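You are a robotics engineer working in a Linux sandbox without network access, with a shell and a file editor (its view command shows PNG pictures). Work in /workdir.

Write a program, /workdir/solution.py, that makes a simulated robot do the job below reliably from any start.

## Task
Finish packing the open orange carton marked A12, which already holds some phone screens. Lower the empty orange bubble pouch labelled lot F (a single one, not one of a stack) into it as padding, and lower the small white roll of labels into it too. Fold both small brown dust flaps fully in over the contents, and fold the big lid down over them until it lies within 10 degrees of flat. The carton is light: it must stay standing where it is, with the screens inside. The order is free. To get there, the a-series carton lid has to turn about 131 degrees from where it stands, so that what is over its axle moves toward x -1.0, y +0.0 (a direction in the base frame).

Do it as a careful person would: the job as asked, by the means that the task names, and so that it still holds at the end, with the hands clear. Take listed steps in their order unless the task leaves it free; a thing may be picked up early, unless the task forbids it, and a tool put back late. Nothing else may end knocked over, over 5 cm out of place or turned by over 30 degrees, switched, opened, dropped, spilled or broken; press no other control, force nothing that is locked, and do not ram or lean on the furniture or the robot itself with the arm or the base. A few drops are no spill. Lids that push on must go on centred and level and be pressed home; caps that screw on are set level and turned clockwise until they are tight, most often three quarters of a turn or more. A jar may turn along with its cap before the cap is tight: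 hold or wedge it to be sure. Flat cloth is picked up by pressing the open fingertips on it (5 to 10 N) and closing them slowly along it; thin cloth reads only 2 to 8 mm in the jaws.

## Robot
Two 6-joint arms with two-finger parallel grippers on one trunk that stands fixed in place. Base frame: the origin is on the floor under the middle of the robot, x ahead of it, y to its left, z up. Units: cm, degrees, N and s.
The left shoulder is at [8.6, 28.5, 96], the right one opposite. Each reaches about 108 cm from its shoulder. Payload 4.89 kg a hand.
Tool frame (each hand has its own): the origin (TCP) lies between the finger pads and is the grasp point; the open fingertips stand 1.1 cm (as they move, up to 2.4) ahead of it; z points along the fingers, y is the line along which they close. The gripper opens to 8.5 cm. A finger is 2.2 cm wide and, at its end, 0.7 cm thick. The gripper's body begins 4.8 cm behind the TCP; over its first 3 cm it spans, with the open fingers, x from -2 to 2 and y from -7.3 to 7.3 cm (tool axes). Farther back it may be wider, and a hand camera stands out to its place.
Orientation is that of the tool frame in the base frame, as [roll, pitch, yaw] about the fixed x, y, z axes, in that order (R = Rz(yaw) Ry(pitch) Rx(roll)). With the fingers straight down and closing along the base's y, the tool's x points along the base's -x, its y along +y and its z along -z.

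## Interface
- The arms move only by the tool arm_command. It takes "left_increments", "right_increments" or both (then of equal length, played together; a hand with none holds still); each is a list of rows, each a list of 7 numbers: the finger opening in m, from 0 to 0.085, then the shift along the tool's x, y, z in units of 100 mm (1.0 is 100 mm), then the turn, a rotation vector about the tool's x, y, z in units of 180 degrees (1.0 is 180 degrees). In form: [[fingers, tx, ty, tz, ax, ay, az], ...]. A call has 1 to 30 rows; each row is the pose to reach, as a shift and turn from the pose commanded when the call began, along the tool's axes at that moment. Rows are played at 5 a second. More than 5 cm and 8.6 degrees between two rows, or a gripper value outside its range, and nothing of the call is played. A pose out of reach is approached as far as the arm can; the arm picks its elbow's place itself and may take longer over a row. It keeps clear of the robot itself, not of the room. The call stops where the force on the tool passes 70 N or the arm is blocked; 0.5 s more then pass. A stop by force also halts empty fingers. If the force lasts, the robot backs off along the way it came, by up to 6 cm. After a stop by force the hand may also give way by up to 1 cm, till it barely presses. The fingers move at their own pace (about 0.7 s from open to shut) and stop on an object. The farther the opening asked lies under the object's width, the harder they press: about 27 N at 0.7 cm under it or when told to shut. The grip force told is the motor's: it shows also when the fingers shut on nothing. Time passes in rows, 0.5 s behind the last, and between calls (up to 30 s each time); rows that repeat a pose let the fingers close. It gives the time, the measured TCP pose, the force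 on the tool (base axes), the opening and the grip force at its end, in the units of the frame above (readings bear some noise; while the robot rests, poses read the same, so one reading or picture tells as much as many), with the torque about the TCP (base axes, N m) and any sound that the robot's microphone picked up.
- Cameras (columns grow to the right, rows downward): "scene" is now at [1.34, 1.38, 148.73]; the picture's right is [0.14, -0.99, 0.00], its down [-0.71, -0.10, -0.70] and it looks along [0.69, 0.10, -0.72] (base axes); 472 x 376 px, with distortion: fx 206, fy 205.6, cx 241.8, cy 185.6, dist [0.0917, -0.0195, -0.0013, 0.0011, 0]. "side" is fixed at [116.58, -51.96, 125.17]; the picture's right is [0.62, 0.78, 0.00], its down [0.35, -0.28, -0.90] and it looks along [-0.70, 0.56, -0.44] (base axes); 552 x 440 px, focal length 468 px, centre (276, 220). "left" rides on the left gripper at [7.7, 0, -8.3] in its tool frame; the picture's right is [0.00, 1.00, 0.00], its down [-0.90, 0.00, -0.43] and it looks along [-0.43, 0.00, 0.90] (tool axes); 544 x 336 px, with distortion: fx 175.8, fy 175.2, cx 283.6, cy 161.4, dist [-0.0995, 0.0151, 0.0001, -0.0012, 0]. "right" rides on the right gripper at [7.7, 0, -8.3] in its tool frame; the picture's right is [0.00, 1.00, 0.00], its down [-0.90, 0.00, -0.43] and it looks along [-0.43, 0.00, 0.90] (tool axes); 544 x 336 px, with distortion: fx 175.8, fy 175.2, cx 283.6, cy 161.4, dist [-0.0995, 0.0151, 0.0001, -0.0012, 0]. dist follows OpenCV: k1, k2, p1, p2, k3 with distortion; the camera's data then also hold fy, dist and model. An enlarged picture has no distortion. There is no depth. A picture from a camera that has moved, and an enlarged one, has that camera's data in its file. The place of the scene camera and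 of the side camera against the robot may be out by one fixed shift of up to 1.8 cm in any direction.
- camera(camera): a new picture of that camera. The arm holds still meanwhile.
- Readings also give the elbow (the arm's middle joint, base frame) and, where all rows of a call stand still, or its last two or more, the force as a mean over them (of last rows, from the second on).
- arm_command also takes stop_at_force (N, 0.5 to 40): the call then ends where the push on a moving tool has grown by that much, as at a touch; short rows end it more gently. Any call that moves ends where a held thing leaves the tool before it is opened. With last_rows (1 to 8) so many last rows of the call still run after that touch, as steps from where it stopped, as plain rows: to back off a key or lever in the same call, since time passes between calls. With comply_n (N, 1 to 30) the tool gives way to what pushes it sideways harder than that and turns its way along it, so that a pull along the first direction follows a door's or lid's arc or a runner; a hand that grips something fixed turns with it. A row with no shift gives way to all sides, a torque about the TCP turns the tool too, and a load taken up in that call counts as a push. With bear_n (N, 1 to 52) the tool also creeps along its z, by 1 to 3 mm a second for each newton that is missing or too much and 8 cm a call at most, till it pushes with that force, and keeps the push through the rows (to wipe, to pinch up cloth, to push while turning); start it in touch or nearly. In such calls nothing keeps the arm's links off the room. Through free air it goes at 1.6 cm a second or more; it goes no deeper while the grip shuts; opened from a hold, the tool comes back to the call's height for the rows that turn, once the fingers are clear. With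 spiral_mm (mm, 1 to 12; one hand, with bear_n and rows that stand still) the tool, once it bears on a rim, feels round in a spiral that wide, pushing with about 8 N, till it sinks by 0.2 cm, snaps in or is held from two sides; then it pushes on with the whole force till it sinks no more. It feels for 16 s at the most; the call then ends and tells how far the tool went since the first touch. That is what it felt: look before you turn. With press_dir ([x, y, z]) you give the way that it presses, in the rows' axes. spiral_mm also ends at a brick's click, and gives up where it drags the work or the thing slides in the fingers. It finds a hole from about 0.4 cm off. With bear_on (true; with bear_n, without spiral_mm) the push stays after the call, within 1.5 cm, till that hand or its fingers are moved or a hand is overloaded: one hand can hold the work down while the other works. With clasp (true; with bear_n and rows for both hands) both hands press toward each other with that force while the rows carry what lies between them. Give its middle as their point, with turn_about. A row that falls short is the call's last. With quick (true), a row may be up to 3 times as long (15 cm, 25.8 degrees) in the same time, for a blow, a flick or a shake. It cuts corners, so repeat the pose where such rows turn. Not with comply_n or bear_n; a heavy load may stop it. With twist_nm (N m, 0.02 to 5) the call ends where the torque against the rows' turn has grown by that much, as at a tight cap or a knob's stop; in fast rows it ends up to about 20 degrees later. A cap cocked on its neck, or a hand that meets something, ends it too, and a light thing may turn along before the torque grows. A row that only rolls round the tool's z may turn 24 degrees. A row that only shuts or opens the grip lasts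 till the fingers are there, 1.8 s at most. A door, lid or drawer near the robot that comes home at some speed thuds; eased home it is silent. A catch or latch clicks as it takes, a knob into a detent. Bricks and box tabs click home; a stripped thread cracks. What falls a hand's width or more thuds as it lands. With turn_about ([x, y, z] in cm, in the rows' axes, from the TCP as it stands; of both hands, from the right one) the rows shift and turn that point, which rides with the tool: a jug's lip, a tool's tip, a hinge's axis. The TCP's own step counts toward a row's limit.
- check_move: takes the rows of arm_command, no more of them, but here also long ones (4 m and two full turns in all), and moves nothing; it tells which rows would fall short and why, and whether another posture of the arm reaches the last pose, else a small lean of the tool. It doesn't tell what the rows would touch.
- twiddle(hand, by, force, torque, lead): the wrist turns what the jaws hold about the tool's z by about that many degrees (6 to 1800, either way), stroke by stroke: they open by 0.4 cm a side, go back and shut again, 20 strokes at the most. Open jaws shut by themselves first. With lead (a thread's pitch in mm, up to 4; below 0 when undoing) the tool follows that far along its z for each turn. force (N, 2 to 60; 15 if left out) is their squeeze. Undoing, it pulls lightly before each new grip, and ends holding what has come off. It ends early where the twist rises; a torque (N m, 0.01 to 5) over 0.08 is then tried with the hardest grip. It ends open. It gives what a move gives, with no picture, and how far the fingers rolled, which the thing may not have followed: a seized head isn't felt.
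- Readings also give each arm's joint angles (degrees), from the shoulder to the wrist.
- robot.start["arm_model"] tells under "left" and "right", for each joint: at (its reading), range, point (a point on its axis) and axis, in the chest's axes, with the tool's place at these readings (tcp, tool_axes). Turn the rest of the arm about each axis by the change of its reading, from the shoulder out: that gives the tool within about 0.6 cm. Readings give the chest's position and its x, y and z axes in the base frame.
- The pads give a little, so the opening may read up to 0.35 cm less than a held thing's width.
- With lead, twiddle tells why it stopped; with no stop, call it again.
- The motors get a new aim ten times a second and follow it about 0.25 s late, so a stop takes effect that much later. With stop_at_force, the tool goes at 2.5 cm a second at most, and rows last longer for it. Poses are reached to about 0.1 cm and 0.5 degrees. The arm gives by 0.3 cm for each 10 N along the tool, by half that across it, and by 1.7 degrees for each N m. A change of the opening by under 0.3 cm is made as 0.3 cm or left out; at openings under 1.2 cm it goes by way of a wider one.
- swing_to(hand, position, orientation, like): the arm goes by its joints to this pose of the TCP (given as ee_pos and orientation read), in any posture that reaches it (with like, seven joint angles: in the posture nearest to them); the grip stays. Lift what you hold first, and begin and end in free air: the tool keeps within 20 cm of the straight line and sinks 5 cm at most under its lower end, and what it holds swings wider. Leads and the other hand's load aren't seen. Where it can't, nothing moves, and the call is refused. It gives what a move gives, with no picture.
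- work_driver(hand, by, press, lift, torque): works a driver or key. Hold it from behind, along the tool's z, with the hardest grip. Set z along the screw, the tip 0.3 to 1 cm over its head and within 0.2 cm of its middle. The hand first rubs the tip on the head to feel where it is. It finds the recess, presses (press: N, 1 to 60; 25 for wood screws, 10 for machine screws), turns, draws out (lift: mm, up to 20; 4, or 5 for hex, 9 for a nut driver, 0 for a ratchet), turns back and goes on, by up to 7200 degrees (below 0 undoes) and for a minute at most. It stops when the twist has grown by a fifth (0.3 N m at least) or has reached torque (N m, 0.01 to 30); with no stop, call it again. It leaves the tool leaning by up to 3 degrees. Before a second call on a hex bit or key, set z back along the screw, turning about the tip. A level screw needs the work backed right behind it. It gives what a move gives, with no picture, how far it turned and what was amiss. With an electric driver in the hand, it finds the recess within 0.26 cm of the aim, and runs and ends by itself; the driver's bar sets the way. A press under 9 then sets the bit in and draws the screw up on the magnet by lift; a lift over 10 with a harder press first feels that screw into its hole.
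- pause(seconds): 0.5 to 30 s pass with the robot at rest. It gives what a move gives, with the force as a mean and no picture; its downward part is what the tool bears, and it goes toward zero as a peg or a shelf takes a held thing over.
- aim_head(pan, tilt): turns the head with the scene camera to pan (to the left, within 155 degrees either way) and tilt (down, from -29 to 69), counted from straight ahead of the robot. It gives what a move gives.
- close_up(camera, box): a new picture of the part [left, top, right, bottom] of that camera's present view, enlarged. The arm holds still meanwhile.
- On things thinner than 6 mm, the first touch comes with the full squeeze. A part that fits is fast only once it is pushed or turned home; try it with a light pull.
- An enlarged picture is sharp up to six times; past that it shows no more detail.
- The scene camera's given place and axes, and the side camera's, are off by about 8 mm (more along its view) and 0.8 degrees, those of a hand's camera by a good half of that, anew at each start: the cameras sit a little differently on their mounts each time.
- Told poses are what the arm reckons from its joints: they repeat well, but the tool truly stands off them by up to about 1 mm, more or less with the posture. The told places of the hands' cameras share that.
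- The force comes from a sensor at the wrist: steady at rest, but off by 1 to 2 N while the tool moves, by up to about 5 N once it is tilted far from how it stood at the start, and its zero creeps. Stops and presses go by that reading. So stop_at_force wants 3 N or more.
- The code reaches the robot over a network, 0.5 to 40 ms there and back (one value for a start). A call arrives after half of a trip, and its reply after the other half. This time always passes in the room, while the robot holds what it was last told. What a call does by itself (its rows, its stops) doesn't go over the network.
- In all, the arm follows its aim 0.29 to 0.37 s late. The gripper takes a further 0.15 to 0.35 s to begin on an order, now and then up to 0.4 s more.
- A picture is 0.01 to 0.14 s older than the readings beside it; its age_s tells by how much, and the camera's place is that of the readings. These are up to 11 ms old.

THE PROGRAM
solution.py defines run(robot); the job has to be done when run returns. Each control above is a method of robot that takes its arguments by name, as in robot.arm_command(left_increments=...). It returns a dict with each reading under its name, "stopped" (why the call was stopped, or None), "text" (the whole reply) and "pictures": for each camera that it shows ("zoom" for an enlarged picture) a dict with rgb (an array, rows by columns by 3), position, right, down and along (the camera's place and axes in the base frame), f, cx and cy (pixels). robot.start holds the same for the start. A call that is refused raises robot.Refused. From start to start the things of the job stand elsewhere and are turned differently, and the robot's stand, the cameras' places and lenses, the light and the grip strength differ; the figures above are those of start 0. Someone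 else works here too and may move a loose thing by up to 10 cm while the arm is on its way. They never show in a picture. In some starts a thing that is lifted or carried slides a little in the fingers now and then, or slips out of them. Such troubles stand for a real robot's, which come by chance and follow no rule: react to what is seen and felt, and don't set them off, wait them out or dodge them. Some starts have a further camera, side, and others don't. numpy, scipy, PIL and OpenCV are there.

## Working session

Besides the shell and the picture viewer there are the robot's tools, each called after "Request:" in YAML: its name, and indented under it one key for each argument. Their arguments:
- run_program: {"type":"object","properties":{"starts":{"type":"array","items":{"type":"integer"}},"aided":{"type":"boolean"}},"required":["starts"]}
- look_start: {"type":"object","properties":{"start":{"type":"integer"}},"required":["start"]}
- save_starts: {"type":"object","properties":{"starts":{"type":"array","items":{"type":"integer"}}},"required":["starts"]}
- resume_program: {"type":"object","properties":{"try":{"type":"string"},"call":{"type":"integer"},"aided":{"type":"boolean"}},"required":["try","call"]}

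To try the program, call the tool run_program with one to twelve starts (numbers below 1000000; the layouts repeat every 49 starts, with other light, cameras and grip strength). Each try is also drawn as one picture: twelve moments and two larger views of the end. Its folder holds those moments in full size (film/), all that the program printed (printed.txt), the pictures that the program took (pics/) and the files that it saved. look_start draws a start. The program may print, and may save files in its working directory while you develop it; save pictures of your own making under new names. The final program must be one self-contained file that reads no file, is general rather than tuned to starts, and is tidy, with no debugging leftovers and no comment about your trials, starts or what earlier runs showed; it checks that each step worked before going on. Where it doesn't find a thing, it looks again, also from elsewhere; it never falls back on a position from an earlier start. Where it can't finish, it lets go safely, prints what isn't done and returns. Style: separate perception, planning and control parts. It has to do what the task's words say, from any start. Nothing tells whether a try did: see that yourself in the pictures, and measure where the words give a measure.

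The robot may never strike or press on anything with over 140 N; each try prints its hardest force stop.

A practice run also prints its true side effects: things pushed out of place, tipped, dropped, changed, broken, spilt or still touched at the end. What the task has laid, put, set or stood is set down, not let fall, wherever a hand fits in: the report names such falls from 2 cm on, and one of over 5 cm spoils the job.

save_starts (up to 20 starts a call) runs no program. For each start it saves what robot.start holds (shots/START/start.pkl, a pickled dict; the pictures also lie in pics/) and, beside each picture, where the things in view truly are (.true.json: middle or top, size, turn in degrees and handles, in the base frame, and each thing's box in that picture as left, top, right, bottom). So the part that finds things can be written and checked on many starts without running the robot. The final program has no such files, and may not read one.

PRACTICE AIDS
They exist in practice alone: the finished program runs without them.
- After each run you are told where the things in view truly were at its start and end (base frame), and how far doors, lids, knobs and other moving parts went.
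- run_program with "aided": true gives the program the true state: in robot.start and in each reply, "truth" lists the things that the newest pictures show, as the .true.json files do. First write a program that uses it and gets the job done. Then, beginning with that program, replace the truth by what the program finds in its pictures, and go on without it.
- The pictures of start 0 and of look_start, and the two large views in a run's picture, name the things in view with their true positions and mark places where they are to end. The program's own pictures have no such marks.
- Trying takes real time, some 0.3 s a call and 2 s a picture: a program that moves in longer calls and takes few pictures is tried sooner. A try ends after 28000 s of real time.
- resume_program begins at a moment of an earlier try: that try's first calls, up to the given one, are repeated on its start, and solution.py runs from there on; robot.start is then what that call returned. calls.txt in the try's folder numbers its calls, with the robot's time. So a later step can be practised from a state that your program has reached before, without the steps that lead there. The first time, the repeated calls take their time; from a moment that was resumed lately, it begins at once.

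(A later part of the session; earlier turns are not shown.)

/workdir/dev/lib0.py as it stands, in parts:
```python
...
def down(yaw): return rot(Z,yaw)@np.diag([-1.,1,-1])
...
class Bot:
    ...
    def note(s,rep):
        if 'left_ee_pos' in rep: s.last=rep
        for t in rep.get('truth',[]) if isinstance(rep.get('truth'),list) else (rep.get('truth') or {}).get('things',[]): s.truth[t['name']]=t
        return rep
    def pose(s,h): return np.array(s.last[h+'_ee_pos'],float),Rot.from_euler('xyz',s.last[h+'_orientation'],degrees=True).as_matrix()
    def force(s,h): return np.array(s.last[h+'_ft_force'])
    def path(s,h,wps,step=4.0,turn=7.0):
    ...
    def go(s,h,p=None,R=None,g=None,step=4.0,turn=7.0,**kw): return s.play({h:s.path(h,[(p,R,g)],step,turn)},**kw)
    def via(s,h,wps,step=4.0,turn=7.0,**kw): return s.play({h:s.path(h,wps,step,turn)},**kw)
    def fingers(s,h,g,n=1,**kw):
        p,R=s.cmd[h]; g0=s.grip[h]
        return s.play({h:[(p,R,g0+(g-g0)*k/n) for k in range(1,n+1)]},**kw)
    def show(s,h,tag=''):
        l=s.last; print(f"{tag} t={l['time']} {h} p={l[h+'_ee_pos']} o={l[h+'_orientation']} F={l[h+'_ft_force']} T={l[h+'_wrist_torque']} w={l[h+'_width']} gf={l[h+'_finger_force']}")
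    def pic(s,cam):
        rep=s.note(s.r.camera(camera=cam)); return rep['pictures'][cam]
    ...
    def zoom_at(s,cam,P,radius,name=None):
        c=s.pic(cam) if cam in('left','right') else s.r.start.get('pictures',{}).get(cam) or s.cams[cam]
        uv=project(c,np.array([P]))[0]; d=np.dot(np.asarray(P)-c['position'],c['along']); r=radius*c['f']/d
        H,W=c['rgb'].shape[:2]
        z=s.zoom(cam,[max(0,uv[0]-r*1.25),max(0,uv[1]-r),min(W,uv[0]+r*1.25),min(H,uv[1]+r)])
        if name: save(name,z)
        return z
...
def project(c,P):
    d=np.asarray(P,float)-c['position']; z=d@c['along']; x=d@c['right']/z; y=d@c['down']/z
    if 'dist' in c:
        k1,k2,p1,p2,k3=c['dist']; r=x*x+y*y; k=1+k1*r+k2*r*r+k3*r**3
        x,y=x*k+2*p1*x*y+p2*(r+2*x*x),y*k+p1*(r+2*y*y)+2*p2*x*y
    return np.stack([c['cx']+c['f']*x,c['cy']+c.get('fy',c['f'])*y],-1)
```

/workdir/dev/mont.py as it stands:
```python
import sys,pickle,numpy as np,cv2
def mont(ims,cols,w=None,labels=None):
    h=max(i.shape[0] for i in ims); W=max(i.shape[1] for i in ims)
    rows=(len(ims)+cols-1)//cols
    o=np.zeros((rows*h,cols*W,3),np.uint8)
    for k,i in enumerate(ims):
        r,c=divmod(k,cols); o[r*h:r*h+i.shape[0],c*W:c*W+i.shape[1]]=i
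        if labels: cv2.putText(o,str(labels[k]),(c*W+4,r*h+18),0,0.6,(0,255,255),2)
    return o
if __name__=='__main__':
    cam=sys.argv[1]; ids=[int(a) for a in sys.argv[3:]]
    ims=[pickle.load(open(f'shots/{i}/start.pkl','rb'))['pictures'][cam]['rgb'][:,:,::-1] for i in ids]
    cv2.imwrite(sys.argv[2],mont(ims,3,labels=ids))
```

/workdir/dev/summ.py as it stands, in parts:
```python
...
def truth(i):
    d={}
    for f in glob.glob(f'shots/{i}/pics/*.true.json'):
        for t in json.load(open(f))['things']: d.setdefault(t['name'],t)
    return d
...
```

Request:
run_program:
  starts: [0]
  aided: true

```text
start 0: the program ran to its end; ended at 17 s after 20 calls; force stops 0; side effects: none; picture: runs/004_start0/film.png
truly, at the start (base frame, cm): lot f pouch middle [83.9, -20.5, 75.4]; tuck-top a-series carton middle [68.9, 12.8, 80.1], turned 0.0 degrees; small label roll middle [66.9, -27.1, 76.8], turned 10.0 degrees; near dust flap of the a-series carton middle [68.7, 1.5, 86.7], turned to 142.1 degrees (shut 0.0, open 150.0); far dust flap of the a-series carton middle [68.9, 24.1, 86.7], turned to 142.1 degrees (shut 0.0, open 150.0); a-series carton lid middle [77.6, 12.7, 88.9], turned to 135.4 degrees (shut 0.0, open 175.0); lamp switch middle [76.1, -32.4, 129.3], turned to 12.0 degrees (shut -12.0, open 12.0); lamp head middle [80.1, -32.5, 128.8], turned to -72.0 degrees (shut 0.0, open -72.0); a-series carton tuck flap middle [80.5, 12.7, 93.3], turned to 18.0 degrees (shut 4.0, open 90.0); protective film middle [69.0, 13.1, 76.4], its own corners [[65.4, 4.9, 76.4], [72.3, 4.9, 76.5], [72.4, 20.6, 76.5], [65.5, 20.7, 76.4]], 100% lying open; lot f phone screen middle [68.9, 12.8, 76.3], turned -1.0 degrees
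truly, at the end (base frame, cm): lot f pouch middle [83.9, -20.5, 75.4]; tuck-top a-series carton middle [68.9, 12.8, 80.1], turned 0.0 degrees; small label roll middle [66.9, -27.1, 76.8], turned 10.0 degrees; near dust flap of the a-series carton middle [68.7, 1.5, 86.7], turned to 142.1 degrees (shut 0.0, open 150.0); far dust flap of the a-series carton middle [68.9, 24.1, 86.7], turned to 142.1 degrees (shut 0.0, open 150.0); a-series carton lid middle [77.6, 12.7, 88.9], turned to 135.4 degrees (shut 0.0, open 175.0); delivery note middle [80.3, -48.7, 75.0], its own corners [[66.0, -48.5, 75.0], [73.3, -61.1, 75.0], [94.5, -48.9, 75.0], [87.2, -36.3, 75.0]], 100% lying open; rubber band middle [95.0, -22.7, 75.2], turned -55.0 degrees; mobile phone middle [84.3, -51.0, 76.1], turned -93.0 degrees; lot g pouch middle [84.4, -51.4, 75.3]; a-series carton tuck flap middle [80.5, 12.7, 93.3], turned to 18.0 degrees (shut 4.0, open 90.0); lighter middle [72.5, -58.6, 75.6], turned -97.0 degrees; lighter button middle [75.9, -59.6, 75.6], slid to -0.0 (shut 0.0, open 0.4); sticker scrap middle [62.3, -61.0, 75.0], turned -80.0 degrees; lot f phone screen middle [68.9, 12.8, 76.3], turned -1.0 degrees; protective film middle [69.0, 13.1, 76.4], its own corners [[65.4, 4.9, 76.4], [72.3, 4.9, 76.5], [72.4, 20.6, 76.5], [65.5, 20.7, 76.4]], 100% lying open
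truly, parts that move: near dust flap of the a-series carton turns from 0 (shut) to 150 (open) degrees: 142.1 at the start, 142.1 to 142.1 on the way, 142.1 at the end; far dust flap of the a-series carton turns from 0 (shut) to 150 (open) degrees: 142.1 at the start, 142.1 to 142.1 on the way, 142.1 at the end; a-series carton lid turns from 0 (shut) to 175 (open) degrees: 135.4 at the start, 135.4 to 135.4 on the way, 135.4 at the end; lamp switch turns from -12 (shut) to 12 (open) degrees: 12 at the start, 12 to 12 on the way, 12 at the end; lamp head turns from 0 (shut) to -72 (open) degrees: -72 at the start, -72 to -72 on the way, -72 at the end; a-series carton tuck flap turns from 4 (shut) to 90 (open) degrees: 18 at the start, 18 to 18 on the way, 18 at the end; lighter button slides from 0 (shut) to 4 (open) mm: -0 at the start, -0 to -0 on the way, -0 at the end
nded pose is now the measured one
 t=9.3 right p=[66.39, -26.14, 91.89] o=[179.9, 0.2, 179.4] F=[-0.3, -0.6, 0.2] T=[0.11, -0.05, -0.01] w=7.99 gf=0.2
  stopped: stopped in row 11 (right hand): the arm was blocked (hand on something outside); the commanded pose is now the measured one
time: 11.9
left_ee_pos: [60.75, 37.84, 106.08]
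left_orientation: [180.0, 0.1, 180.0]
left_ft_force: [0.7, -0.7, 0.6]
left_wrist_torque: [0.1, 0.11, 0.0]
left_width: 8.53
left_finger_force: 0.1
left_joint angles: [-9.7, 6.8, 0.0, 95.0, 101.8, 90.0, -9.8]
left_elbow: [11.0, 42.19, 138.19]
right_ee_pos: [68.01, -25.46, 90.57]
right_orientation: [179.9, 0.4, 179.5]
right_ft_force: [-3.0, -0.1, -0.5]
right_wrist_torque: [0.03, -0.38, 0.0]
right_width: 7.0
right_finger_force: 0.0
right_joint angles: [2.8, 26.2, 0.0, 93.8, 120.3, 89.9, 3.3]
right_elbow: [24.71, -40.41, 134.11]
right joints allow a turn about the tool's z of: [170.0, -170.0]
the right wrist leant on something, up to 72 N
chest position: [-0.13, 0.0, 96.0]
chest axes: [[1.0, 0.0001, 0.0015], [-0.0001, 1.0, 0.0], [-0.0015, 0.0, 1.0]]
head pan, tilt: [7.9, 45.9]
hardest press of base, trunk or arm so far: 68 N
stops so far: 3
stopped in row 11 (right hand): the arm was blocked (hand on something outside); the commanded pose is now the measured one
time: 15.5
left_ee_pos: [60.88, 37.84, 106.0]
left_orientation: [180.0, 0.0, 180.0]
left_ft_force: [0.1, 0.1, 0.2]
left_mean force: [0.2, 0.07, 0.25]
left_wrist_torque: [-0.03, 0.02, 0.02]
left_width: 8.53
left_finger_force: 0.1
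left_joint angles: [-9.7, 6.8, 0.0, 95.0, 101.8, 90.0, -9.8]
left_elbow: [11.09, 42.2, 138.2]
right_ee_pos: [68.24, -25.47, 87.23]
right_orientation: [-179.9, 0.4, 179.4]
right_ft_force: [-1.5, -0.5, -0.3]
right_mean force: [-0.54, -0.22, -0.28]
right_wrist_torque: [0.07, -0.18, 0.01]
right_width: 0.0
right_finger_force: 20.9
right_joint angles: [2.9, 28.7, 0.0, 95.4, 124.5, 90.1, 3.5]
right_elbow: [26.31, -40.3, 133.31]
right joints allow a turn about the tool's z of: [170.0, -170.0]
the right wrist leant on something, up to 46 N
chest position: [-0.02, 0.01, 96.01]
chest axes: [[1.0, 0.0, 0.0003], [0.0, 1.0, -0.0002], [-0.0003, 0.0002, 1.0]]
head pan, tilt: [7.9, 45.9]
hardest press of base, trunk or arm so far: 68 N
stops so far: 3
  stopped: stopped in row 2 (right hand): the arm was blocked; the commanded pose is now the measured one
 t=17.3 right p=[67.42, -24.71, 86.84] o=[-179.9, 0.4, 179.3] F=[0.1, -0.2, -0.4] T=[0.05, 0.0, 0.0] w=0.0 gf=21.5
```

```bash
cd /workdir; ls runs/004_start0 runs/004_start0/*/ ; cat runs/004_start0/printed.txt | cut -c1-400 | head -50; cat runs/004_start0/calls.txt | cut -c1-200
```

```text
runs/004_start0:
calls.txt
film
film.png
pics
printed.txt
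solution.py
z_left_carton.pkl
z_left_carton.png
z_right_pouch.pkl
z_right_pouch.png
z_right_roll.pkl
z_right_roll.png
z_scene_carton.pkl
z_scene_carton.png
z_scene_pouch.pkl
z_scene_pouch.png
z_side_carton.pkl
z_side_carton.png
z_side_p0.pkl
z_side_p0.png
z_side_p1.pkl
z_side_p1.png
z_side_p2.pkl
z_side_p2.png

runs/004_start0/film/:
00_0s.png
01_0s.png
02_7s.png
03_7s.png
04_7s.png
05_12s.png
06_12s.png
07_17s.png
08_17s.png
09_17s.png
10_17s.png
11_17s.png

runs/004_start0/pics/:
000_left.json
000_left.png
000_right.json
000_right.png
000_scene.json
000_scene.png
000_side.json
000_side.png
001_zoom.json
001_zoom.png
002_zoom.json
002_zoom.png
003_zoom.json
003_zoom.png
005_left.json
005_left.png
006_zoom.json
006_zoom.png
010_right.json
010_right.png
011_zoom.json
011_zoom.png
013_right.json
013_right.png
014_zoom.json
014_zoom.png
018_zoom.json
018_zoom.png
020_zoom.json
020_zoom.png
023_zoom.json
023_zoom.png
<class 'list'> ['Refused', 'start']
{'position': array([116.58, -51.96, 125.17]), 'right': array([0.62, 0.78, 0.  ]), 'down': array([ 0.35, -0.28, -0.9 ]), 'along': array([-0.7 ,  0.56, -0.44]), 'f': 1179.2, 'cx': -37.8, 'cy': 174.6, 'age_s': 0.047, 'rgb': (440, 552, 3)}
{'position': array([  1.35,   1.38, 148.73]), 'right': array([ 0.14, -0.99,  0.  ]), 'down': array([-0.71, -0.1 , -0.7 ]), 'along': array([ 0.69,  0.1 , -0.72]), 'f': 1126.0, 'cx': 256.6, 'cy': 264.6, 'age_s': 0.03, 'rgb': (376, 472, 3)}
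time: 2.5
left_ee_pos: [65.87, 12.73, 102.04]
left_orientation: [180.0, -0.1, 180.0]
left_ft_force: [0.4, -0.2, 0.4]
left_wrist_torque: [0.03, 0.06, -0.01]
left_width: 8.53
left_finger_force: 0.0
left_joint angles: [14.5, 23.7, 0.0, 79.1, 102.7, 90.0, 14.4]
left_elbow: [22.4, 37.11, 134.89]
right_ee_pos: [53.58, -16.46, 107.87]
right_orientation: [180.0, 0.0, 180.0]
right_ft_force: [-0.2, 0.1, -0.1]
right_wrist_torque: [-0.01, -0.03, 0.0]
right_width: 8.53
right_finger_force: 0.1
right_joint angles: [13.9, 4.9, 0.0, 94.3, 99.1, 90.0, 13.8]
right_elbow: [9.3, -40.48, 138.29]
left joints allow a turn about the tool's z of: [190.0, -160.0]
chest position: [0.0, 0.01, 96.0]
chest axes: [[1.0, -0.0001, 0.0], [0.0001, 1.0, 0.0], [0.0, 0.0, 1.0]]
head pan, tilt: [7.9, 45.9]
[]
{'position': array([ 58.19,  12.72, 110.25]), 'right': array([0., 1., 0.]), 'down': array([ 0.9 , -0.  ,  0.43]), 'along': array([ 0.43,  0.  , -0.9 ]), 'f': 317.0, 'cx': 271.4, 'cy': 146.9, 'age_s': 0.046, 'rgb': (333, 544, 3)}
 t=6.7 right p=[66.94, -27.09, 92.0] o=[179.9, -0.2, -180.0] F=[-0.7, 0.0, 0.3] T=[0.01, -0.1, 0.0] w=8.53 gf=0.0
  stopped: stopped in row 2 (right hand): the arm was blocked; the commanded pose is now the measured one
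 t=7.6 right p=[67.3, -26.73, 91.95] o=[179.9, 0.1, 179.5] F=[-0.5, -0.3, -0.3] T=[0.03, -0.08, 0.0] w=8.53 gf=0.2
  stopped: stopped in row 2 (right hand): the arm was blocked; the commanded pose is now the measured one
 t=9.3 right p=[66.39, -26.14, 91.89] o=[179.9, 0.2, 179.4] F=[-0.3, -0.6, 0.2] T=[0.11, -0.05, -0.01] w=7.99 gf=0.2
  stopped: stopped in row 11 (right hand): the arm was blocked (hand on something outside); the commanded pose is now the measured one
time: 11.9
left_ee_pos: [60.75, 37.84, 106.08]
left_orientation: [180.0, 0.1, 180.0]
left_ft_force: [0.7, -0.7, 0.6]
left_wrist_torque: [0.1, 0.11, 0.0]
left_width: 8.53
left_finger_force: 0.1
left_joint angles: [-9.7, 6.8, 0.0, 95.0, 101.8, 90.0, -9.8]
left_elbow: [11.0, 42.19, 138.19]
right_ee_pos: [68.01, -25.46, 90.57]
right_orientation: [179.9, 0.4, 179.5]
right_ft_force: [-3.0, -0.1, -0.5]
right_wrist_torque: [0.03, -0.38, 0.0]
right_width: 7.0
right_finger_force: 0.0
right_joint angles: [2.8, 26.2, 0.0, 93.8, 120.3, 89.9, 3.3]
right_elbow: [24.71, -40.41, 134.11]
right joints allow a turn about the tool's z of: [170.0, -170.0]
1 0.0 s close_up
2 0.1 s close_up
3 0.1 s close_up
4 2.5 s arm_command
5 2.5 s camera
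6 2.6 s close_up
7 4.8 s arm_command
8 6.7 s arm_command
9 6.7 s camera
10 6.7 s close_up
11 7.6 s arm_command
12 7.6 s camera
13 7.6 s close_up
14 9.3 s arm_command
15 11.9 s arm_command
16 11.9 s close_up
17 15.5 s arm_command
18 15.5 s close_up
19 17.3 s arm_command
20 17.3 s close_up
```

View /workdir/runs/004_start0/film.png

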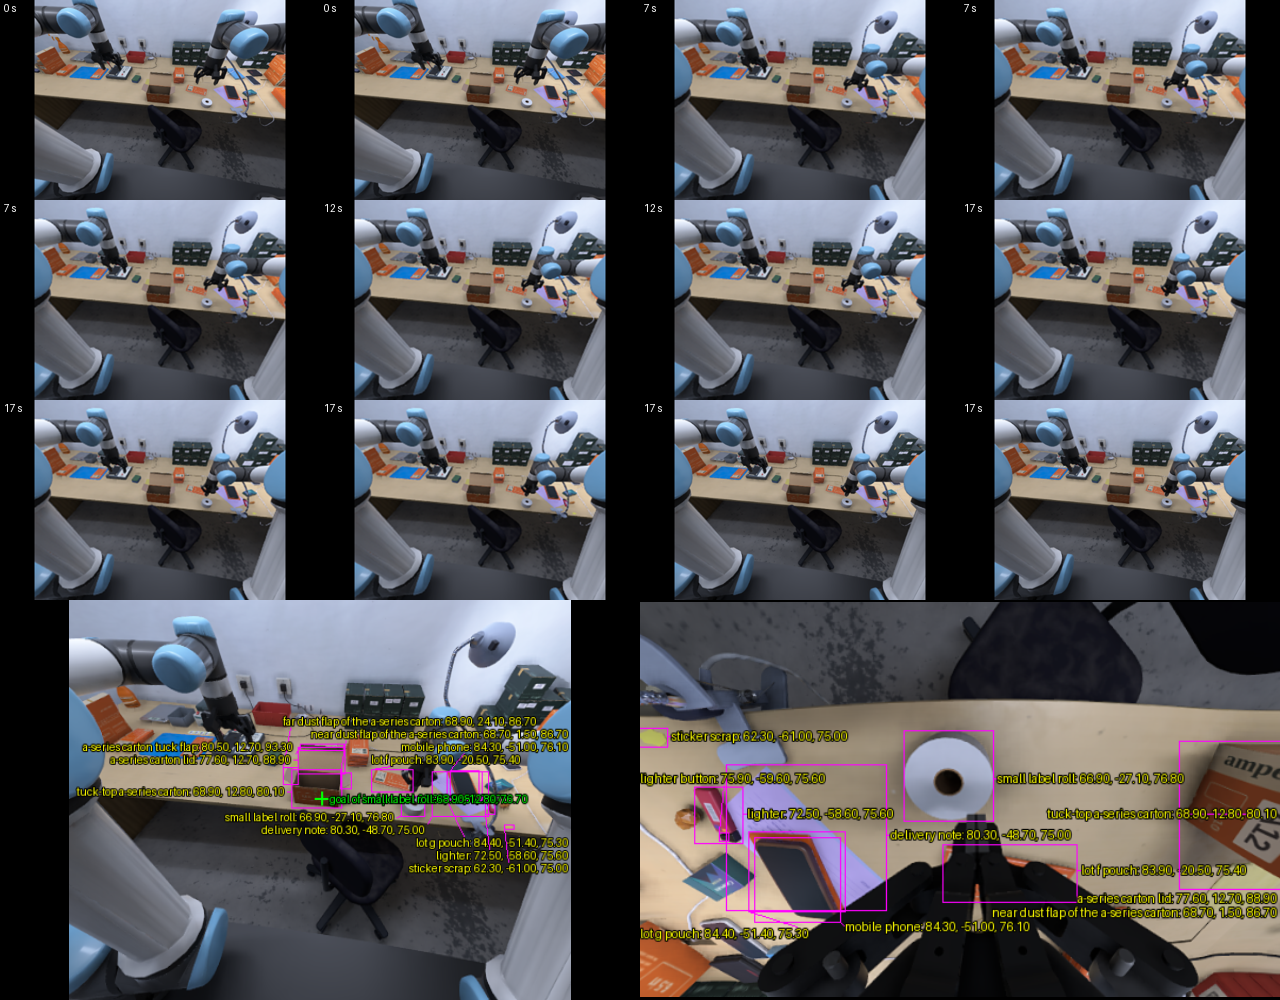

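```bash
cd /workdir; cat > dev/m.py <<'E'
import sys,cv2; sys.path.insert(0,'/workdir/dev')
from mont import mont
import os
out=sys.argv[1]; cols=int(sys.argv[2]); fs=sys.argv[3:]
sc=float(os.environ.get('S',1))
ims=[cv2.imread(f) for f in fs]
if sc!=1: ims=[cv2.resize(i,None,fx=sc,fy=sc,interpolation=cv2.INTER_AREA if sc<1 else cv2.INTER_CUBIC) for i in ims]
cv2.imwrite(out,mont(ims,cols,labels=[os.path.basename(f)[:-4] for f in fs]))
E
R=runs/004_start0; python3 dev/m.py v/a.png 3 $R/z_side_carton.png $R/z_scene_carton.png $R/z_scene_pouch.png $R/z_left_carton.png $R/z_right_roll.png $R/pics/010_right.png
```

```text
(no output)
```

View /workdir/v/a.png

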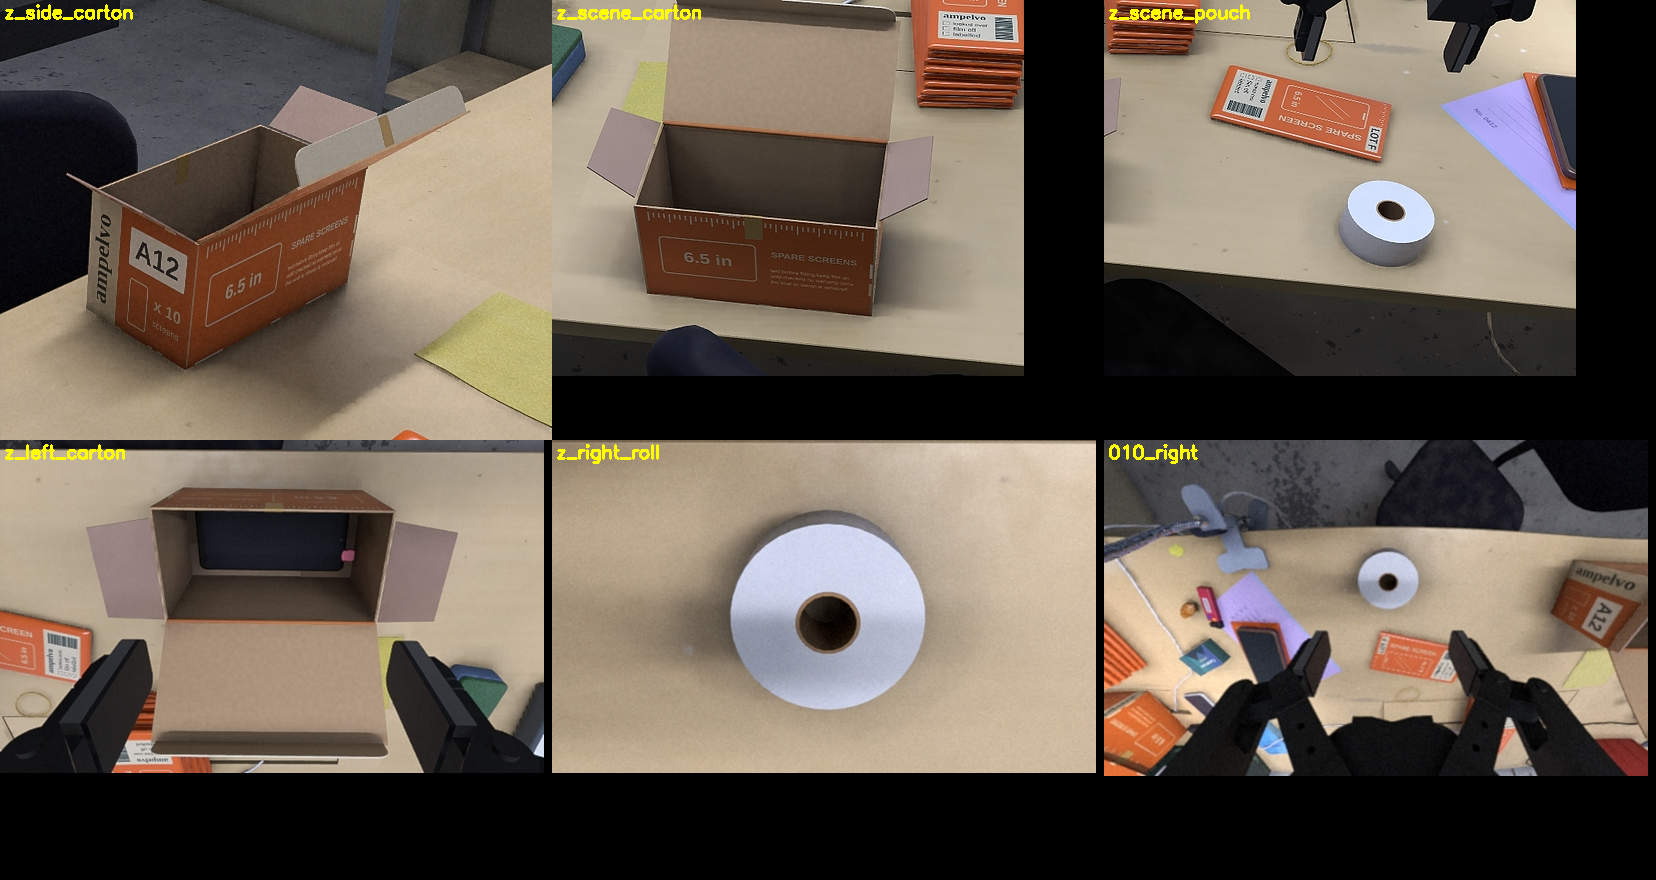

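```bash
cd /workdir; cat > dev/neck.py <<'E'
import sys; sys.path.insert(0,'dev')
from lib0 import *; from summ import truth
from scipy.optimize import least_squares
from scipy.interpolate import CubicSpline
obs={0:[(230,15),(215,60),(185,100),(150,130),(100,180),(50,235),(20,285),(3,350)],
1:[(278,2),(228,50),(148,140),(88,220),(38,310),(4,410)],
7:[(431,5),(406,30),(393,80),(401,160),(416,240),(429,330),(424,410)],
35:[(465,3),(440,20),(422,70),(430,130),(455,200),(478,280),(486,350),(480,400)],
44:[(411,2),(383,60),(368,150),(356,280),(343,430)],
45:[(53,2),(71,40),(79,110),(86,160),(99,215)],
2:[(280,2),(250,70),(190,130),(120,200),(60,280),(20,380)],
4:[(263,42),(238,100),(160,175),(95,255),(45,350),(20,430)]}
zs=np.array([77,86,95,104,113,121,127,131.])
def curve(x): 
    t=np.linspace(77,131,300); return np.c_[CubicSpline(zs,x.reshape(-1,2))(t),t]
cams={i:pickle.load(open(f'shots/{i}/start.pkl','rb'))['pictures']['side'] for i in obs}
off={i:np.array(truth(i)['lot f pouch']['centre'])-[83.9,-20.5,75.4] for i in obs}
def res(x):
    r=[]
    for i,o in obs.items():
        uv=project(cams[i],curve(x)+off[i]); d=np.linalg.norm(uv[None]-np.array(o)[:,None],axis=2).min(1); r+=list(d)
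    return np.r_[r,0.3*np.diff(x.reshape(-1,2),2,axis=0).ravel()]
x0=np.c_[np.linspace(62,78,8),np.linspace(-52,-29,8)].ravel()
s=least_squares(res,x0,loss='soft_l1',f_scale=3)
print(np.c_[s.x.reshape(-1,2),zs]); print(res(s.x)[:-12].round(0))
E
python3 dev/neck.py
```

```text
[[ 59.89 -49.45  77.  ]
 [ 60.24 -50.63  86.  ]
 [ 61.97 -47.21  95.  ]
 [ 64.76 -41.25 104.  ]
 [ 69.43 -30.89 113.  ]
 [ 74.46 -24.7  121.  ]
 [ 76.41 -25.74 127.  ]
 [ 79.98 -27.55 131.  ]]
[ 1.  2.  8.  8. 13. 12.  7.  3.  5.  7.  4.  6. 11.  9.  1.  0.  4.  3.  1.  4.  3.  1.  5.  1.  1.  4.  3.  3.  1.  1.  7.  3.  3.  5.  2.  1.  2.  1.  2.
  4.  1.  1.  2.  3.  1.  5.  8.  1.  0.  6. 10.]
```

```bash
cd /workdir; cat > dev/e2.py <<'E'
def run(robot):
    b=Bot(robot)
    T=b.truth
    C=np.array(T['tuck-top a-series carton']['centre']); P=np.array(T['lot f pouch']['centre']); Rr=np.array(T['small label roll']['centre'])
    b.go('right',[35,-45,110],down(0))
    L=np.array([np.cos(np.radians(75)),np.sin(np.radians(75)),0])
    G=P+4*L
    b.go('left',[G[0]-5,G[1]+5,102],down(-15))
    b.zoom_at('side',b.cmd['left'][0]+[0,0,8],16,'z_grip')
    b.go('left',[G[0],G[1],88],down(-15)); b.show('left')
    b.zoom_at('left',P,10,'z_left_pouch')
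    b.go('left',[G[0],G[1],78.5],down(-15),7); b.show('left')
    rep=b.go('left',[G[0],G[1],75.5],step=0.3,stop_at_force=6); b.show('left')
    b.zoom_at('side',P,10,'z_side_p0')
    rep=b.fingers('left',0,n=12,bear_n=8); b.show('left')
    b.zoom_at('side',P,10,'z_side_p1')
    b.go('left',[G[0],G[1],82],step=1); b.show('left')
    b.zoom_at('side',P+[0,0,3],10,'z_side_p2'); print(b.truth['lot f pouch'])
    b.go('left',[G[0],G[1],92],step=1); b.show('left')
    b.zoom_at('side',P+[0,0,13],12,'z_side_p3'); print(b.truth['lot f pouch'])
E
cat dev/lib0.py dev/e2.py > solution.py; python3 dev/mont.py side v/a.png 20 24 32
```

```text
(no output)
```

Request:
run_program:
  starts: [20]
  aided: true

```text
start 20: the program ran to its end; ended at 18 s after 15 calls; force stops 0; side effects: pouch single is still touched; picture: runs/005_start20/film.png
truly, at the start (base frame, cm): lot f pouch middle [78.9, -15.5, 75.4]; tuck-top a-series carton middle [70.0, 15.0, 80.1], turned 0.0 degrees; small label roll middle [65.9, -13.0, 76.8], turned -59.0 degrees; near dust flap of the a-series carton middle [69.9, 3.7, 86.7], turned to 142.1 degrees (shut 0.0, open 150.0); far dust flap of the a-series carton middle [69.9, 26.3, 86.7], turned to 142.1 degrees (shut 0.0, open 150.0); a-series carton lid middle [78.7, 15.0, 88.9], turned to 135.4 degrees (shut 0.0, open 175.0); a-series carton tuck flap middle [81.6, 15.0, 93.3], turned to 18.0 degrees (shut 4.0, open 90.0); protective film middle [70.1, 15.4, 76.5], its own corners [[66.5, 7.1, 76.4], [73.5, 7.1, 76.5], [73.5, 22.9, 76.5], [66.5, 22.9, 76.4]], 100% lying open; lot f phone screen middle [70.0, 15.0, 76.3], turned 0.0 degrees
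truly, at the end (base frame, cm): lot f pouch middle [79.3, -13.4, 84.1]; tuck-top a-series carton middle [70.0, 15.0, 80.1], turned 0.0 degrees; small label roll middle [65.9, -13.0, 76.8], turned -59.0 degrees; near dust flap of the a-series carton middle [69.9, 3.7, 86.7], turned to 142.1 degrees (shut 0.0, open 150.0); far dust flap of the a-series carton middle [69.9, 26.3, 86.7], turned to 142.1 degrees (shut 0.0, open 150.0); a-series carton lid middle [78.7, 15.0, 88.9], turned to 135.4 degrees (shut 0.0, open 175.0); rubber band middle [90.0, -17.7, 75.2], turned -55.0 degrees; bubble pouch middle [96.0, 1.2, 82.1]; bubble pouch middle [96.3, 1.3, 81.2]; bubble pouch middle [96.2, 1.5, 80.3]; bubble pouch middle [95.9, 1.4, 79.5]; bubble pouch middle [96.2, 1.9, 78.7]; bubble pouch middle [95.9, 1.7, 77.9]; bubble pouch middle [95.8, 2.1, 77.0]; bubble pouch middle [95.9, 2.2, 76.2]; bubble pouch middle [96.0, 2.3, 75.4]
truly, parts that move: near dust flap of the a-series carton turns from 0 (shut) to 150 (open) degrees: 142.1 at the start, 142.1 to 142.1 on the way, 142.1 at the end; far dust flap of the a-series carton turns from 0 (shut) to 150 (open) degrees: 142.1 at the start, 142.1 to 142.1 on the way, 142.1 at the end; a-series carton lid turns from 0 (shut) to 175 (open) degrees: 135.4 at the start, 135.4 to 135.4 on the way, 135.4 at the end; a-series carton tuck flap turns from 4 (shut) to 90 (open) degrees: 18 at the start, 18 to 18 on the way, 18 at the end; left cable hatch turns from -1 (shut) to 100 (open) degrees: -0.6 at the start, -0.6 to -0.6 on the way, -0.6 at the end
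 t=6.8 left p=[79.77, -11.57, 88.03] o=[-179.9, 0.3, 164.9] F=[1.1, -0.3, 0.9] T=[0.07, 0.16, -0.01] w=8.51 gf=0.2
 t=8.1 left p=[79.93, -11.61, 78.54] o=[180.0, 0.1, 164.9] F=[0.5, -0.1, 0.6] T=[0.0, 0.05, 0.0] w=7.03 gf=0.1
  stopped: stopped in row 8 (left hand): the force on the tool changed by as much as was asked; the commanded pose now lies on the row's line, as far along as the tool got
 t=10.2 left p=[79.95, -11.63, 77.14] o=[179.9, 0.2, 164.9] F=[0.8, -0.6, 1.6] T=[0.12, 0.09, -0.01] w=7.03 gf=0.2
 t=14.8 left p=[79.94, -11.67, 78.03] o=[179.8, 0.1, 164.8] F=[1.9, 0.3, 7.6] T=[0.03, 0.12, -0.01] w=1.0 gf=25.9
 t=16.2 left p=[79.9, -11.6, 81.6] o=[179.8, 0.0, 164.8] F=[0.8, -0.4, -0.2] T=[0.08, 0.11, -0.02] w=1.0 gf=24.5
{'name': 'lot f pouch', 'centre': [79.3, -14.0, 78.0], 'corners': [[84.5, -9.5, 78.1], [77.0, -7.5, 78.0], [72.8, -19.7, 75.4], [81.9, -22.3, 75.4]], 'top_z': 81.4}
 t=18.4 left p=[79.78, -11.45, 88.57] o=[179.9, 0.4, 164.8] F=[0.9, -0.4, 0.3] T=[0.07, 0.12, 0.01] w=1.0 gf=25.1
{'name': 'lot f pouch', 'centre': [79.3, -13.4, 84.1], 'corners': [[84.3, -9.4, 85.0], [76.9, -7.4, 85.0], [73.1, -18.1, 79.6], [82.2, -20.5, 79.3]], 'top_z': 88.4}
```

```bash
cd /workdir; R=runs/005_start20; head -3 $R/printed.txt | cut -c1-300; python3 dev/m.py v/a.png 3 $R/z_grip.png $R/z_left_pouch.png $R/z_side_p?.png
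```

```text
 t=6.8 left p=[79.77, -11.57, 88.03] o=[-179.9, 0.3, 164.9] F=[1.1, -0.3, 0.9] T=[0.07, 0.16, -0.01] w=8.51 gf=0.2
 t=8.1 left p=[79.93, -11.61, 78.54] o=[180.0, 0.1, 164.9] F=[0.5, -0.1, 0.6] T=[0.0, 0.05, 0.0] w=7.03 gf=0.1
  stopped: stopped in row 8 (left hand): the force on the tool changed by as much as was asked; the commanded pose now lies on the row's line, as far along as the tool got
```

View /workdir/v/a.png

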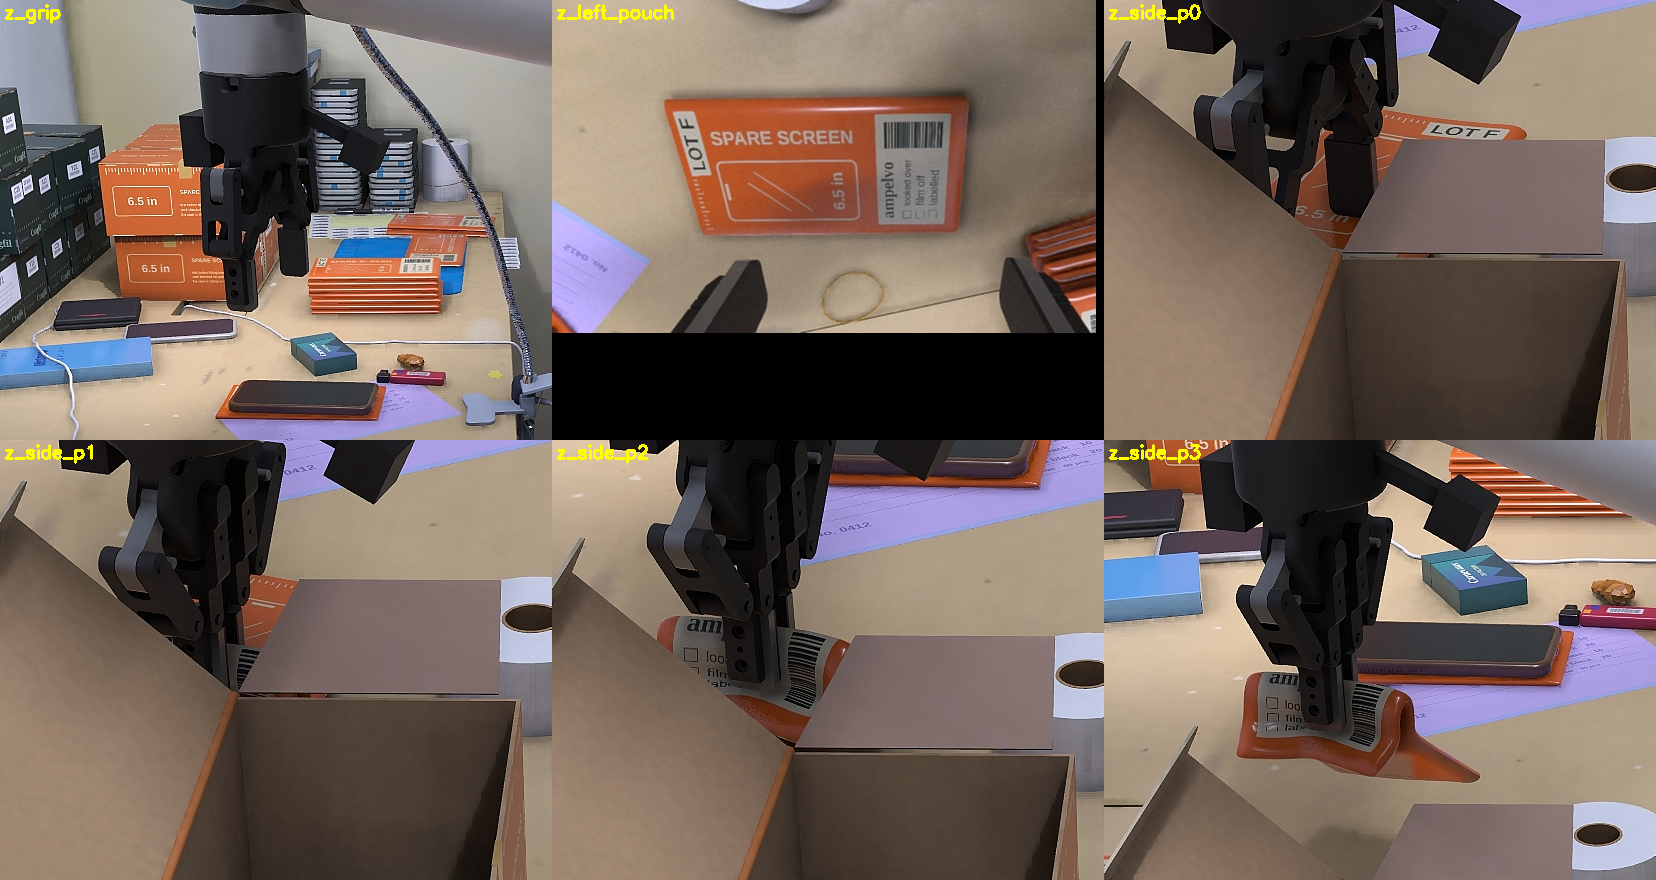

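```bash
cd /workdir; cat > dev/e3.py <<'E'
NF,FF,LID,TUCK,CAR='near dust flap of the a-series carton','far dust flap of the a-series carton','a-series carton lid','a-series carton tuck flap','tuck-top a-series carton'
def st(b,tag,h='left'):
    T=b.truth; print(tag,'t',b.last['time'],'flaps',T[NF]['now'],T[FF]['now'],'lid',T[LID]['now'],'tuck',T[TUCK]['now'],'C',T[CAR]['centre'],T[CAR]['yaw'],T[CAR]['tilt'],'p',b.pose(h)[0],'F',b.force(h))
def run(robot):
    b=Bot(robot); T=b.truth
    C=np.array(T[CAR]['centre'])
    b.go('right',[35,-45,110],down(0))
    R=down(0)
    for name,sg,last in((FF,1,0),(NF,-1,-40)):
        H=np.array(T[name]['pivot']); out=sg*Y
        def tcp(a):
            r=4.4 if a>90 else 3.4
            c=H+r*(-out*np.cos(np.radians(a))+Z*np.sin(np.radians(a)))
            if a>90: c=c-Z*1.0
            return c+out*0.75+Z*2.4
        b.via('left',[(tcp(142)+out*1+Z*10,R,0),(tcp(142)+out*1,R,0)]); st(b,'start')
        for a0,a1 in((142,110),(110,80),(80,40),(40,10),(10,0),(0,-20),(-20,-40)):
            if a1<last: break
            b.via('left',[(tcp(a),R,0) for a in np.linspace(a0,a1,4)],stop_at_force=8); st(b,f'a={a1}')
        b.zoom_at('side',C+[3,0,5],14,f'z_flap{sg}')
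        b.go('left',b.cmd['left'][0]+Z*10); st(b,'up')
        for k in range(3): b.note(robot.pause(seconds=3)); st(b,'pause')
        b.zoom_at('side',C+[3,0,5],14,f'z_flapb{sg}');st(b,'pic')
E
cat dev/lib0.py dev/e3.py > solution.py
```

```text
(no output)
```

Request:
run_program:
  starts: [20]
  aided: true

```text
start 20: the program ran to its end; ended at 50 s after 27 calls; force stops 0; side effects: none; picture: runs/006_start20/film.png
truly, at the start (base frame, cm): lot f pouch middle [78.9, -15.5, 75.4]; tuck-top a-series carton middle [70.0, 15.0, 80.1], turned 0.0 degrees; small label roll middle [65.9, -13.0, 76.8], turned -59.0 degrees; near dust flap of the a-series carton middle [69.9, 3.7, 86.7], turned to 142.1 degrees (shut 0.0, open 150.0); far dust flap of the a-series carton middle [69.9, 26.3, 86.7], turned to 142.1 degrees (shut 0.0, open 150.0); a-series carton lid middle [78.7, 15.0, 88.9], turned to 135.4 degrees (shut 0.0, open 175.0); a-series carton tuck flap middle [81.6, 15.0, 93.3], turned to 18.0 degrees (shut 4.0, open 90.0); protective film middle [70.1, 15.4, 76.5], its own corners [[66.5, 7.1, 76.4], [73.5, 7.1, 76.5], [73.5, 22.9, 76.5], [66.5, 22.9, 76.4]], 100% lying open; lot f phone screen middle [70.0, 15.0, 76.3], turned 0.0 degrees
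truly, at the end (base frame, cm): lot f pouch middle [78.9, -15.5, 75.4]; tuck-top a-series carton middle [70.0, 15.0, 80.1], turned 0.0 degrees; small label roll middle [65.9, -13.0, 76.8], turned -59.0 degrees; near dust flap of the a-series carton middle [69.9, 7.6, 85.2], turned to -5.0 degrees (shut 0.0, open 150.0); far dust flap of the a-series carton middle [69.9, 22.3, 85.2], turned to -3.2 degrees (shut 0.0, open 150.0); a-series carton lid middle [78.7, 15.0, 88.9], turned to 135.8 degrees (shut 0.0, open 175.0); a-series carton tuck flap middle [81.7, 15.0, 93.3], turned to 18.0 degrees (shut 4.0, open 90.0); protective film middle [70.1, 15.3, 76.4], its own corners [[66.6, 7.1, 76.4], [73.5, 7.1, 76.5], [73.5, 22.9, 76.5], [66.6, 22.9, 76.4]], 100% lying open; lot f phone screen middle [70.0, 15.0, 76.3], turned 0.0 degrees; bubble pouch middle [96.0, 1.2, 82.1]; bubble pouch middle [96.3, 1.3, 81.2]; bubble pouch middle [96.2, 1.5, 80.3]; bubble pouch middle [95.9, 1.4, 79.5]; bubble pouch middle [96.2, 1.9, 78.7]; bubble pouch middle [95.9, 1.7, 77.9]; microfibre cloth middle [84.4, 28.7, 75.1], its own corners [[77.5, 35.2, 75.1], [78.1, 22.4, 75.2], [90.9, 22.5, 75.1], [90.3, 35.3, 75.3]], 100% lying open
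truly, parts that move: near dust flap of the a-series carton turns from 0 (shut) to 150 (open) degrees: 142.1 at the start, -5 to 142.1 on the way, -5 at the end; far dust flap of the a-series carton turns from 0 (shut) to 150 (open) degrees: 142.1 at the start, -3.2 to 142.1 on the way, -3.2 at the end; a-series carton lid turns from 0 (shut) to 175 (open) degrees: 135.4 at the start, 135.4 to 135.8 on the way, 135.8 at the end; a-series carton tuck flap turns from 4 (shut) to 90 (open) degrees: 18 at the start, 18 to 18 on the way, 18 at the end; tester switch turns from -12 (shut) to 12 (open) degrees: -12 at the start, -12 to -12 on the way, -12 at the end
0, 15.0, 80.1] 0.0 0 p [70.04 21.94 87.73] F [1.1 0.3 0.9]
up t 14.3 flaps 142.1 -3.1 lid 135.6 tuck 18.0 C [70.0, 15.0, 80.1] 0.0 0 p [69.93 21.93 97.73] F [ 0.9 -0.3 -0.4]
pause t 17.8 flaps 142.1 -3.1 lid 135.6 tuck 18.0 C [70.0, 15.0, 80.1] 0.0 0 p [69.95 21.92 97.72] F [ 0.7 -0.2  0. ]
pause t 21.3 flaps 142.1 -3.1 lid 135.6 tuck 18.0 C [70.0, 15.0, 80.1] 0.0 0 p [69.95 21.92 97.72] F [ 0.6 -0.1 -0.1]
pause t 24.8 flaps 142.1 -3.1 lid 135.6 tuck 18.0 C [70.0, 15.0, 80.1] 0.0 0 p [69.94 21.92 97.72] F [ 0.9 -0.2 -0.2]
pic t 24.8 flaps 142.1 -3.1 lid 135.6 tuck 18.0 C [70.0, 15.0, 80.1] 0.0 0 p [69.94 21.92 97.72] F [ 0.9 -0.2 -0.2]
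start t 27.2 flaps 142.1 -3.1 lid 135.6 tuck 18.0 C [70.0, 15.0, 80.1] 0.0 0 p [70.    0.14 89.44] F [ 0.9 -0.6  0.6]
a=110 t 29.2 flaps 102.9 -3.1 lid 135.6 tuck 18.0 C [70.0, 15.0, 80.1] 0.0 0 p [69.97  3.14 90.81] F [ 1.2 -0.3 -0.1]
a=80 t 30.9 flaps 75.8 -3.1 lid 135.6 tuck 18.0 C [70.0, 15.0, 80.1] 0.0 0 p [69.97  5.23 90.99] F [ 0.6 -0.3  0.5]
a=40 t 32.6 flaps 41.1 -3.1 lid 135.6 tuck 18.0 C [70.0, 15.0, 80.1] 0.0 0 p [69.94  7.28 89.88] F [ 0.6 -0.5 -0.1]
a=10 t 34.1 flaps 7.3 -3.1 lid 135.7 tuck 18.0 C [70.0, 15.0, 80.1] 0.0 0 p [69.96  8.02 88.27] F [ 0.5 -0.1 -0.2]
a=0 t 35.5 flaps -3.6 -3.2 lid 135.7 tuck 18.0 C [70.0, 15.0, 80.1] 0.0 0 p [69.96  8.03 87.73] F [ 0.8 -0.7  0.1]
  stopped: stopped in row 4 (left hand): the force on the tool changed by as much as was asked; the commanded pose now lies on the row's line, as far along as the tool got
a=-20 t 36.8 flaps -5.0 -3.2 lid 135.7 tuck 18.0 C [70.0, 15.0, 80.1] 0.0 0 p [69.99  8.06 87.65] F [ 0.8 -0.8  1.8]
  stopped: stopped in row 1 (left hand): the force on the tool changed by as much as was asked; the commanded pose now lies on the row's line, as far along as the tool got
a=-40 t 37.9 flaps -5.0 -3.2 lid 135.7 tuck 18.0 C [70.0, 15.0, 80.1] 0.0 0 p [69.99  8.1  87.64] F [ 0.8 -0.5  2.3]
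up t 39.1 flaps -5.0 -3.2 lid 135.8 tuck 18.0 C [70.0, 15.0, 80.1] 0.0 0 p [69.94  8.21 97.5 ] F [ 0.9 -0.6 -0.5]
pause t 42.6 flaps -5.0 -3.2 lid 135.8 tuck 18.0 C [70.0, 15.0, 80.1] 0.0 0 p [69.92  8.2  97.53] F [ 0.9 -0.7 -0.2]
pause t 46.1 flaps -5.0 -3.2 lid 135.8 tuck 18.0 C [70.0, 15.0, 80.1] 0.0 0 p [69.92  8.2  97.53] F [ 1.1 -0.4 -0.5]
pause t 49.6 flaps -5.0 -3.2 lid 135.8 tuck 18.0 C [70.0, 15.0, 80.1] 0.0 0 p [69.92  8.2  97.53] F [ 1.  -0.8 -0.3]
pic t 49.6 flaps -5.0 -3.2 lid 135.8 tuck 18.0 C [70.0, 15.0, 80.1] 0.0 0 p [69.92  8.2  97.53] F [ 1.  -0.8 -0.3]
```

```bash
cd /workdir; cat > dev/e4.py <<'E'
NF,FF,LID,TUCK,CAR='near dust flap of the a-series carton','far dust flap of the a-series carton','a-series carton lid','a-series carton tuck flap','tuck-top a-series carton'
def st(b,tag,h='left'):
    T=b.truth; print(tag,'t',b.last['time'],'flaps',T[NF]['now'],T[FF]['now'],'lid',T[LID]['now'],'tuck',T[TUCK]['now'],'C',T[CAR]['centre'],T[CAR]['yaw'],T[CAR]['tilt'],'p',b.pose(h)[0],'F',b.force(h))
def run(robot):
    b=Bot(robot); T=b.truth
    b.cams={'side':b.pic('side')}
    C=np.array(T[CAR]['centre']); H=np.array(T[LID]['pivot']); out=X
    print(T[LID],T[TUCK])
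    R=down(180-10)
    R=down(-90)
    def tcp(a):
        r=9.9 if a>90 else 8.6
        c=H+r*(-out*np.cos(np.radians(a))+Z*np.sin(np.radians(a)))
        if a>90: c=c-Z*1.2
        return c+out*0.8+Z*2.4
    b.via('left',[([70,15,102],R,0),(tcp(135)+out*1+Z*8,R,0),(tcp(135)+out*1,R,0)]); st(b,'start')
    for a0,a1 in((135,110),(110,80),(80,40),(40,20),(20,15),(15,10),(10,5),(5,0)):
        b.via('left',[(tcp(a),R,0) for a in np.linspace(a0,a1,4)],stop_at_force=8); st(b,f'a={a1}')
        if a1 in(20,10,0): b.zoom_at('side',C+[-3,0,6],6,f'z_lid{a1}')
    b.go('left',b.cmd['left'][0]+Z*10); st(b,'up')
    for k in range(3): b.note(robot.pause(seconds=3)); st(b,'pause')
    b.zoom_at('side',C+[0,0,3],10,f'z_lidb');st(b,'pic'); print(T[LID],T[TUCK])
E
cat dev/lib0.py dev/e4.py > solution.py
```

```text
(no output)
```

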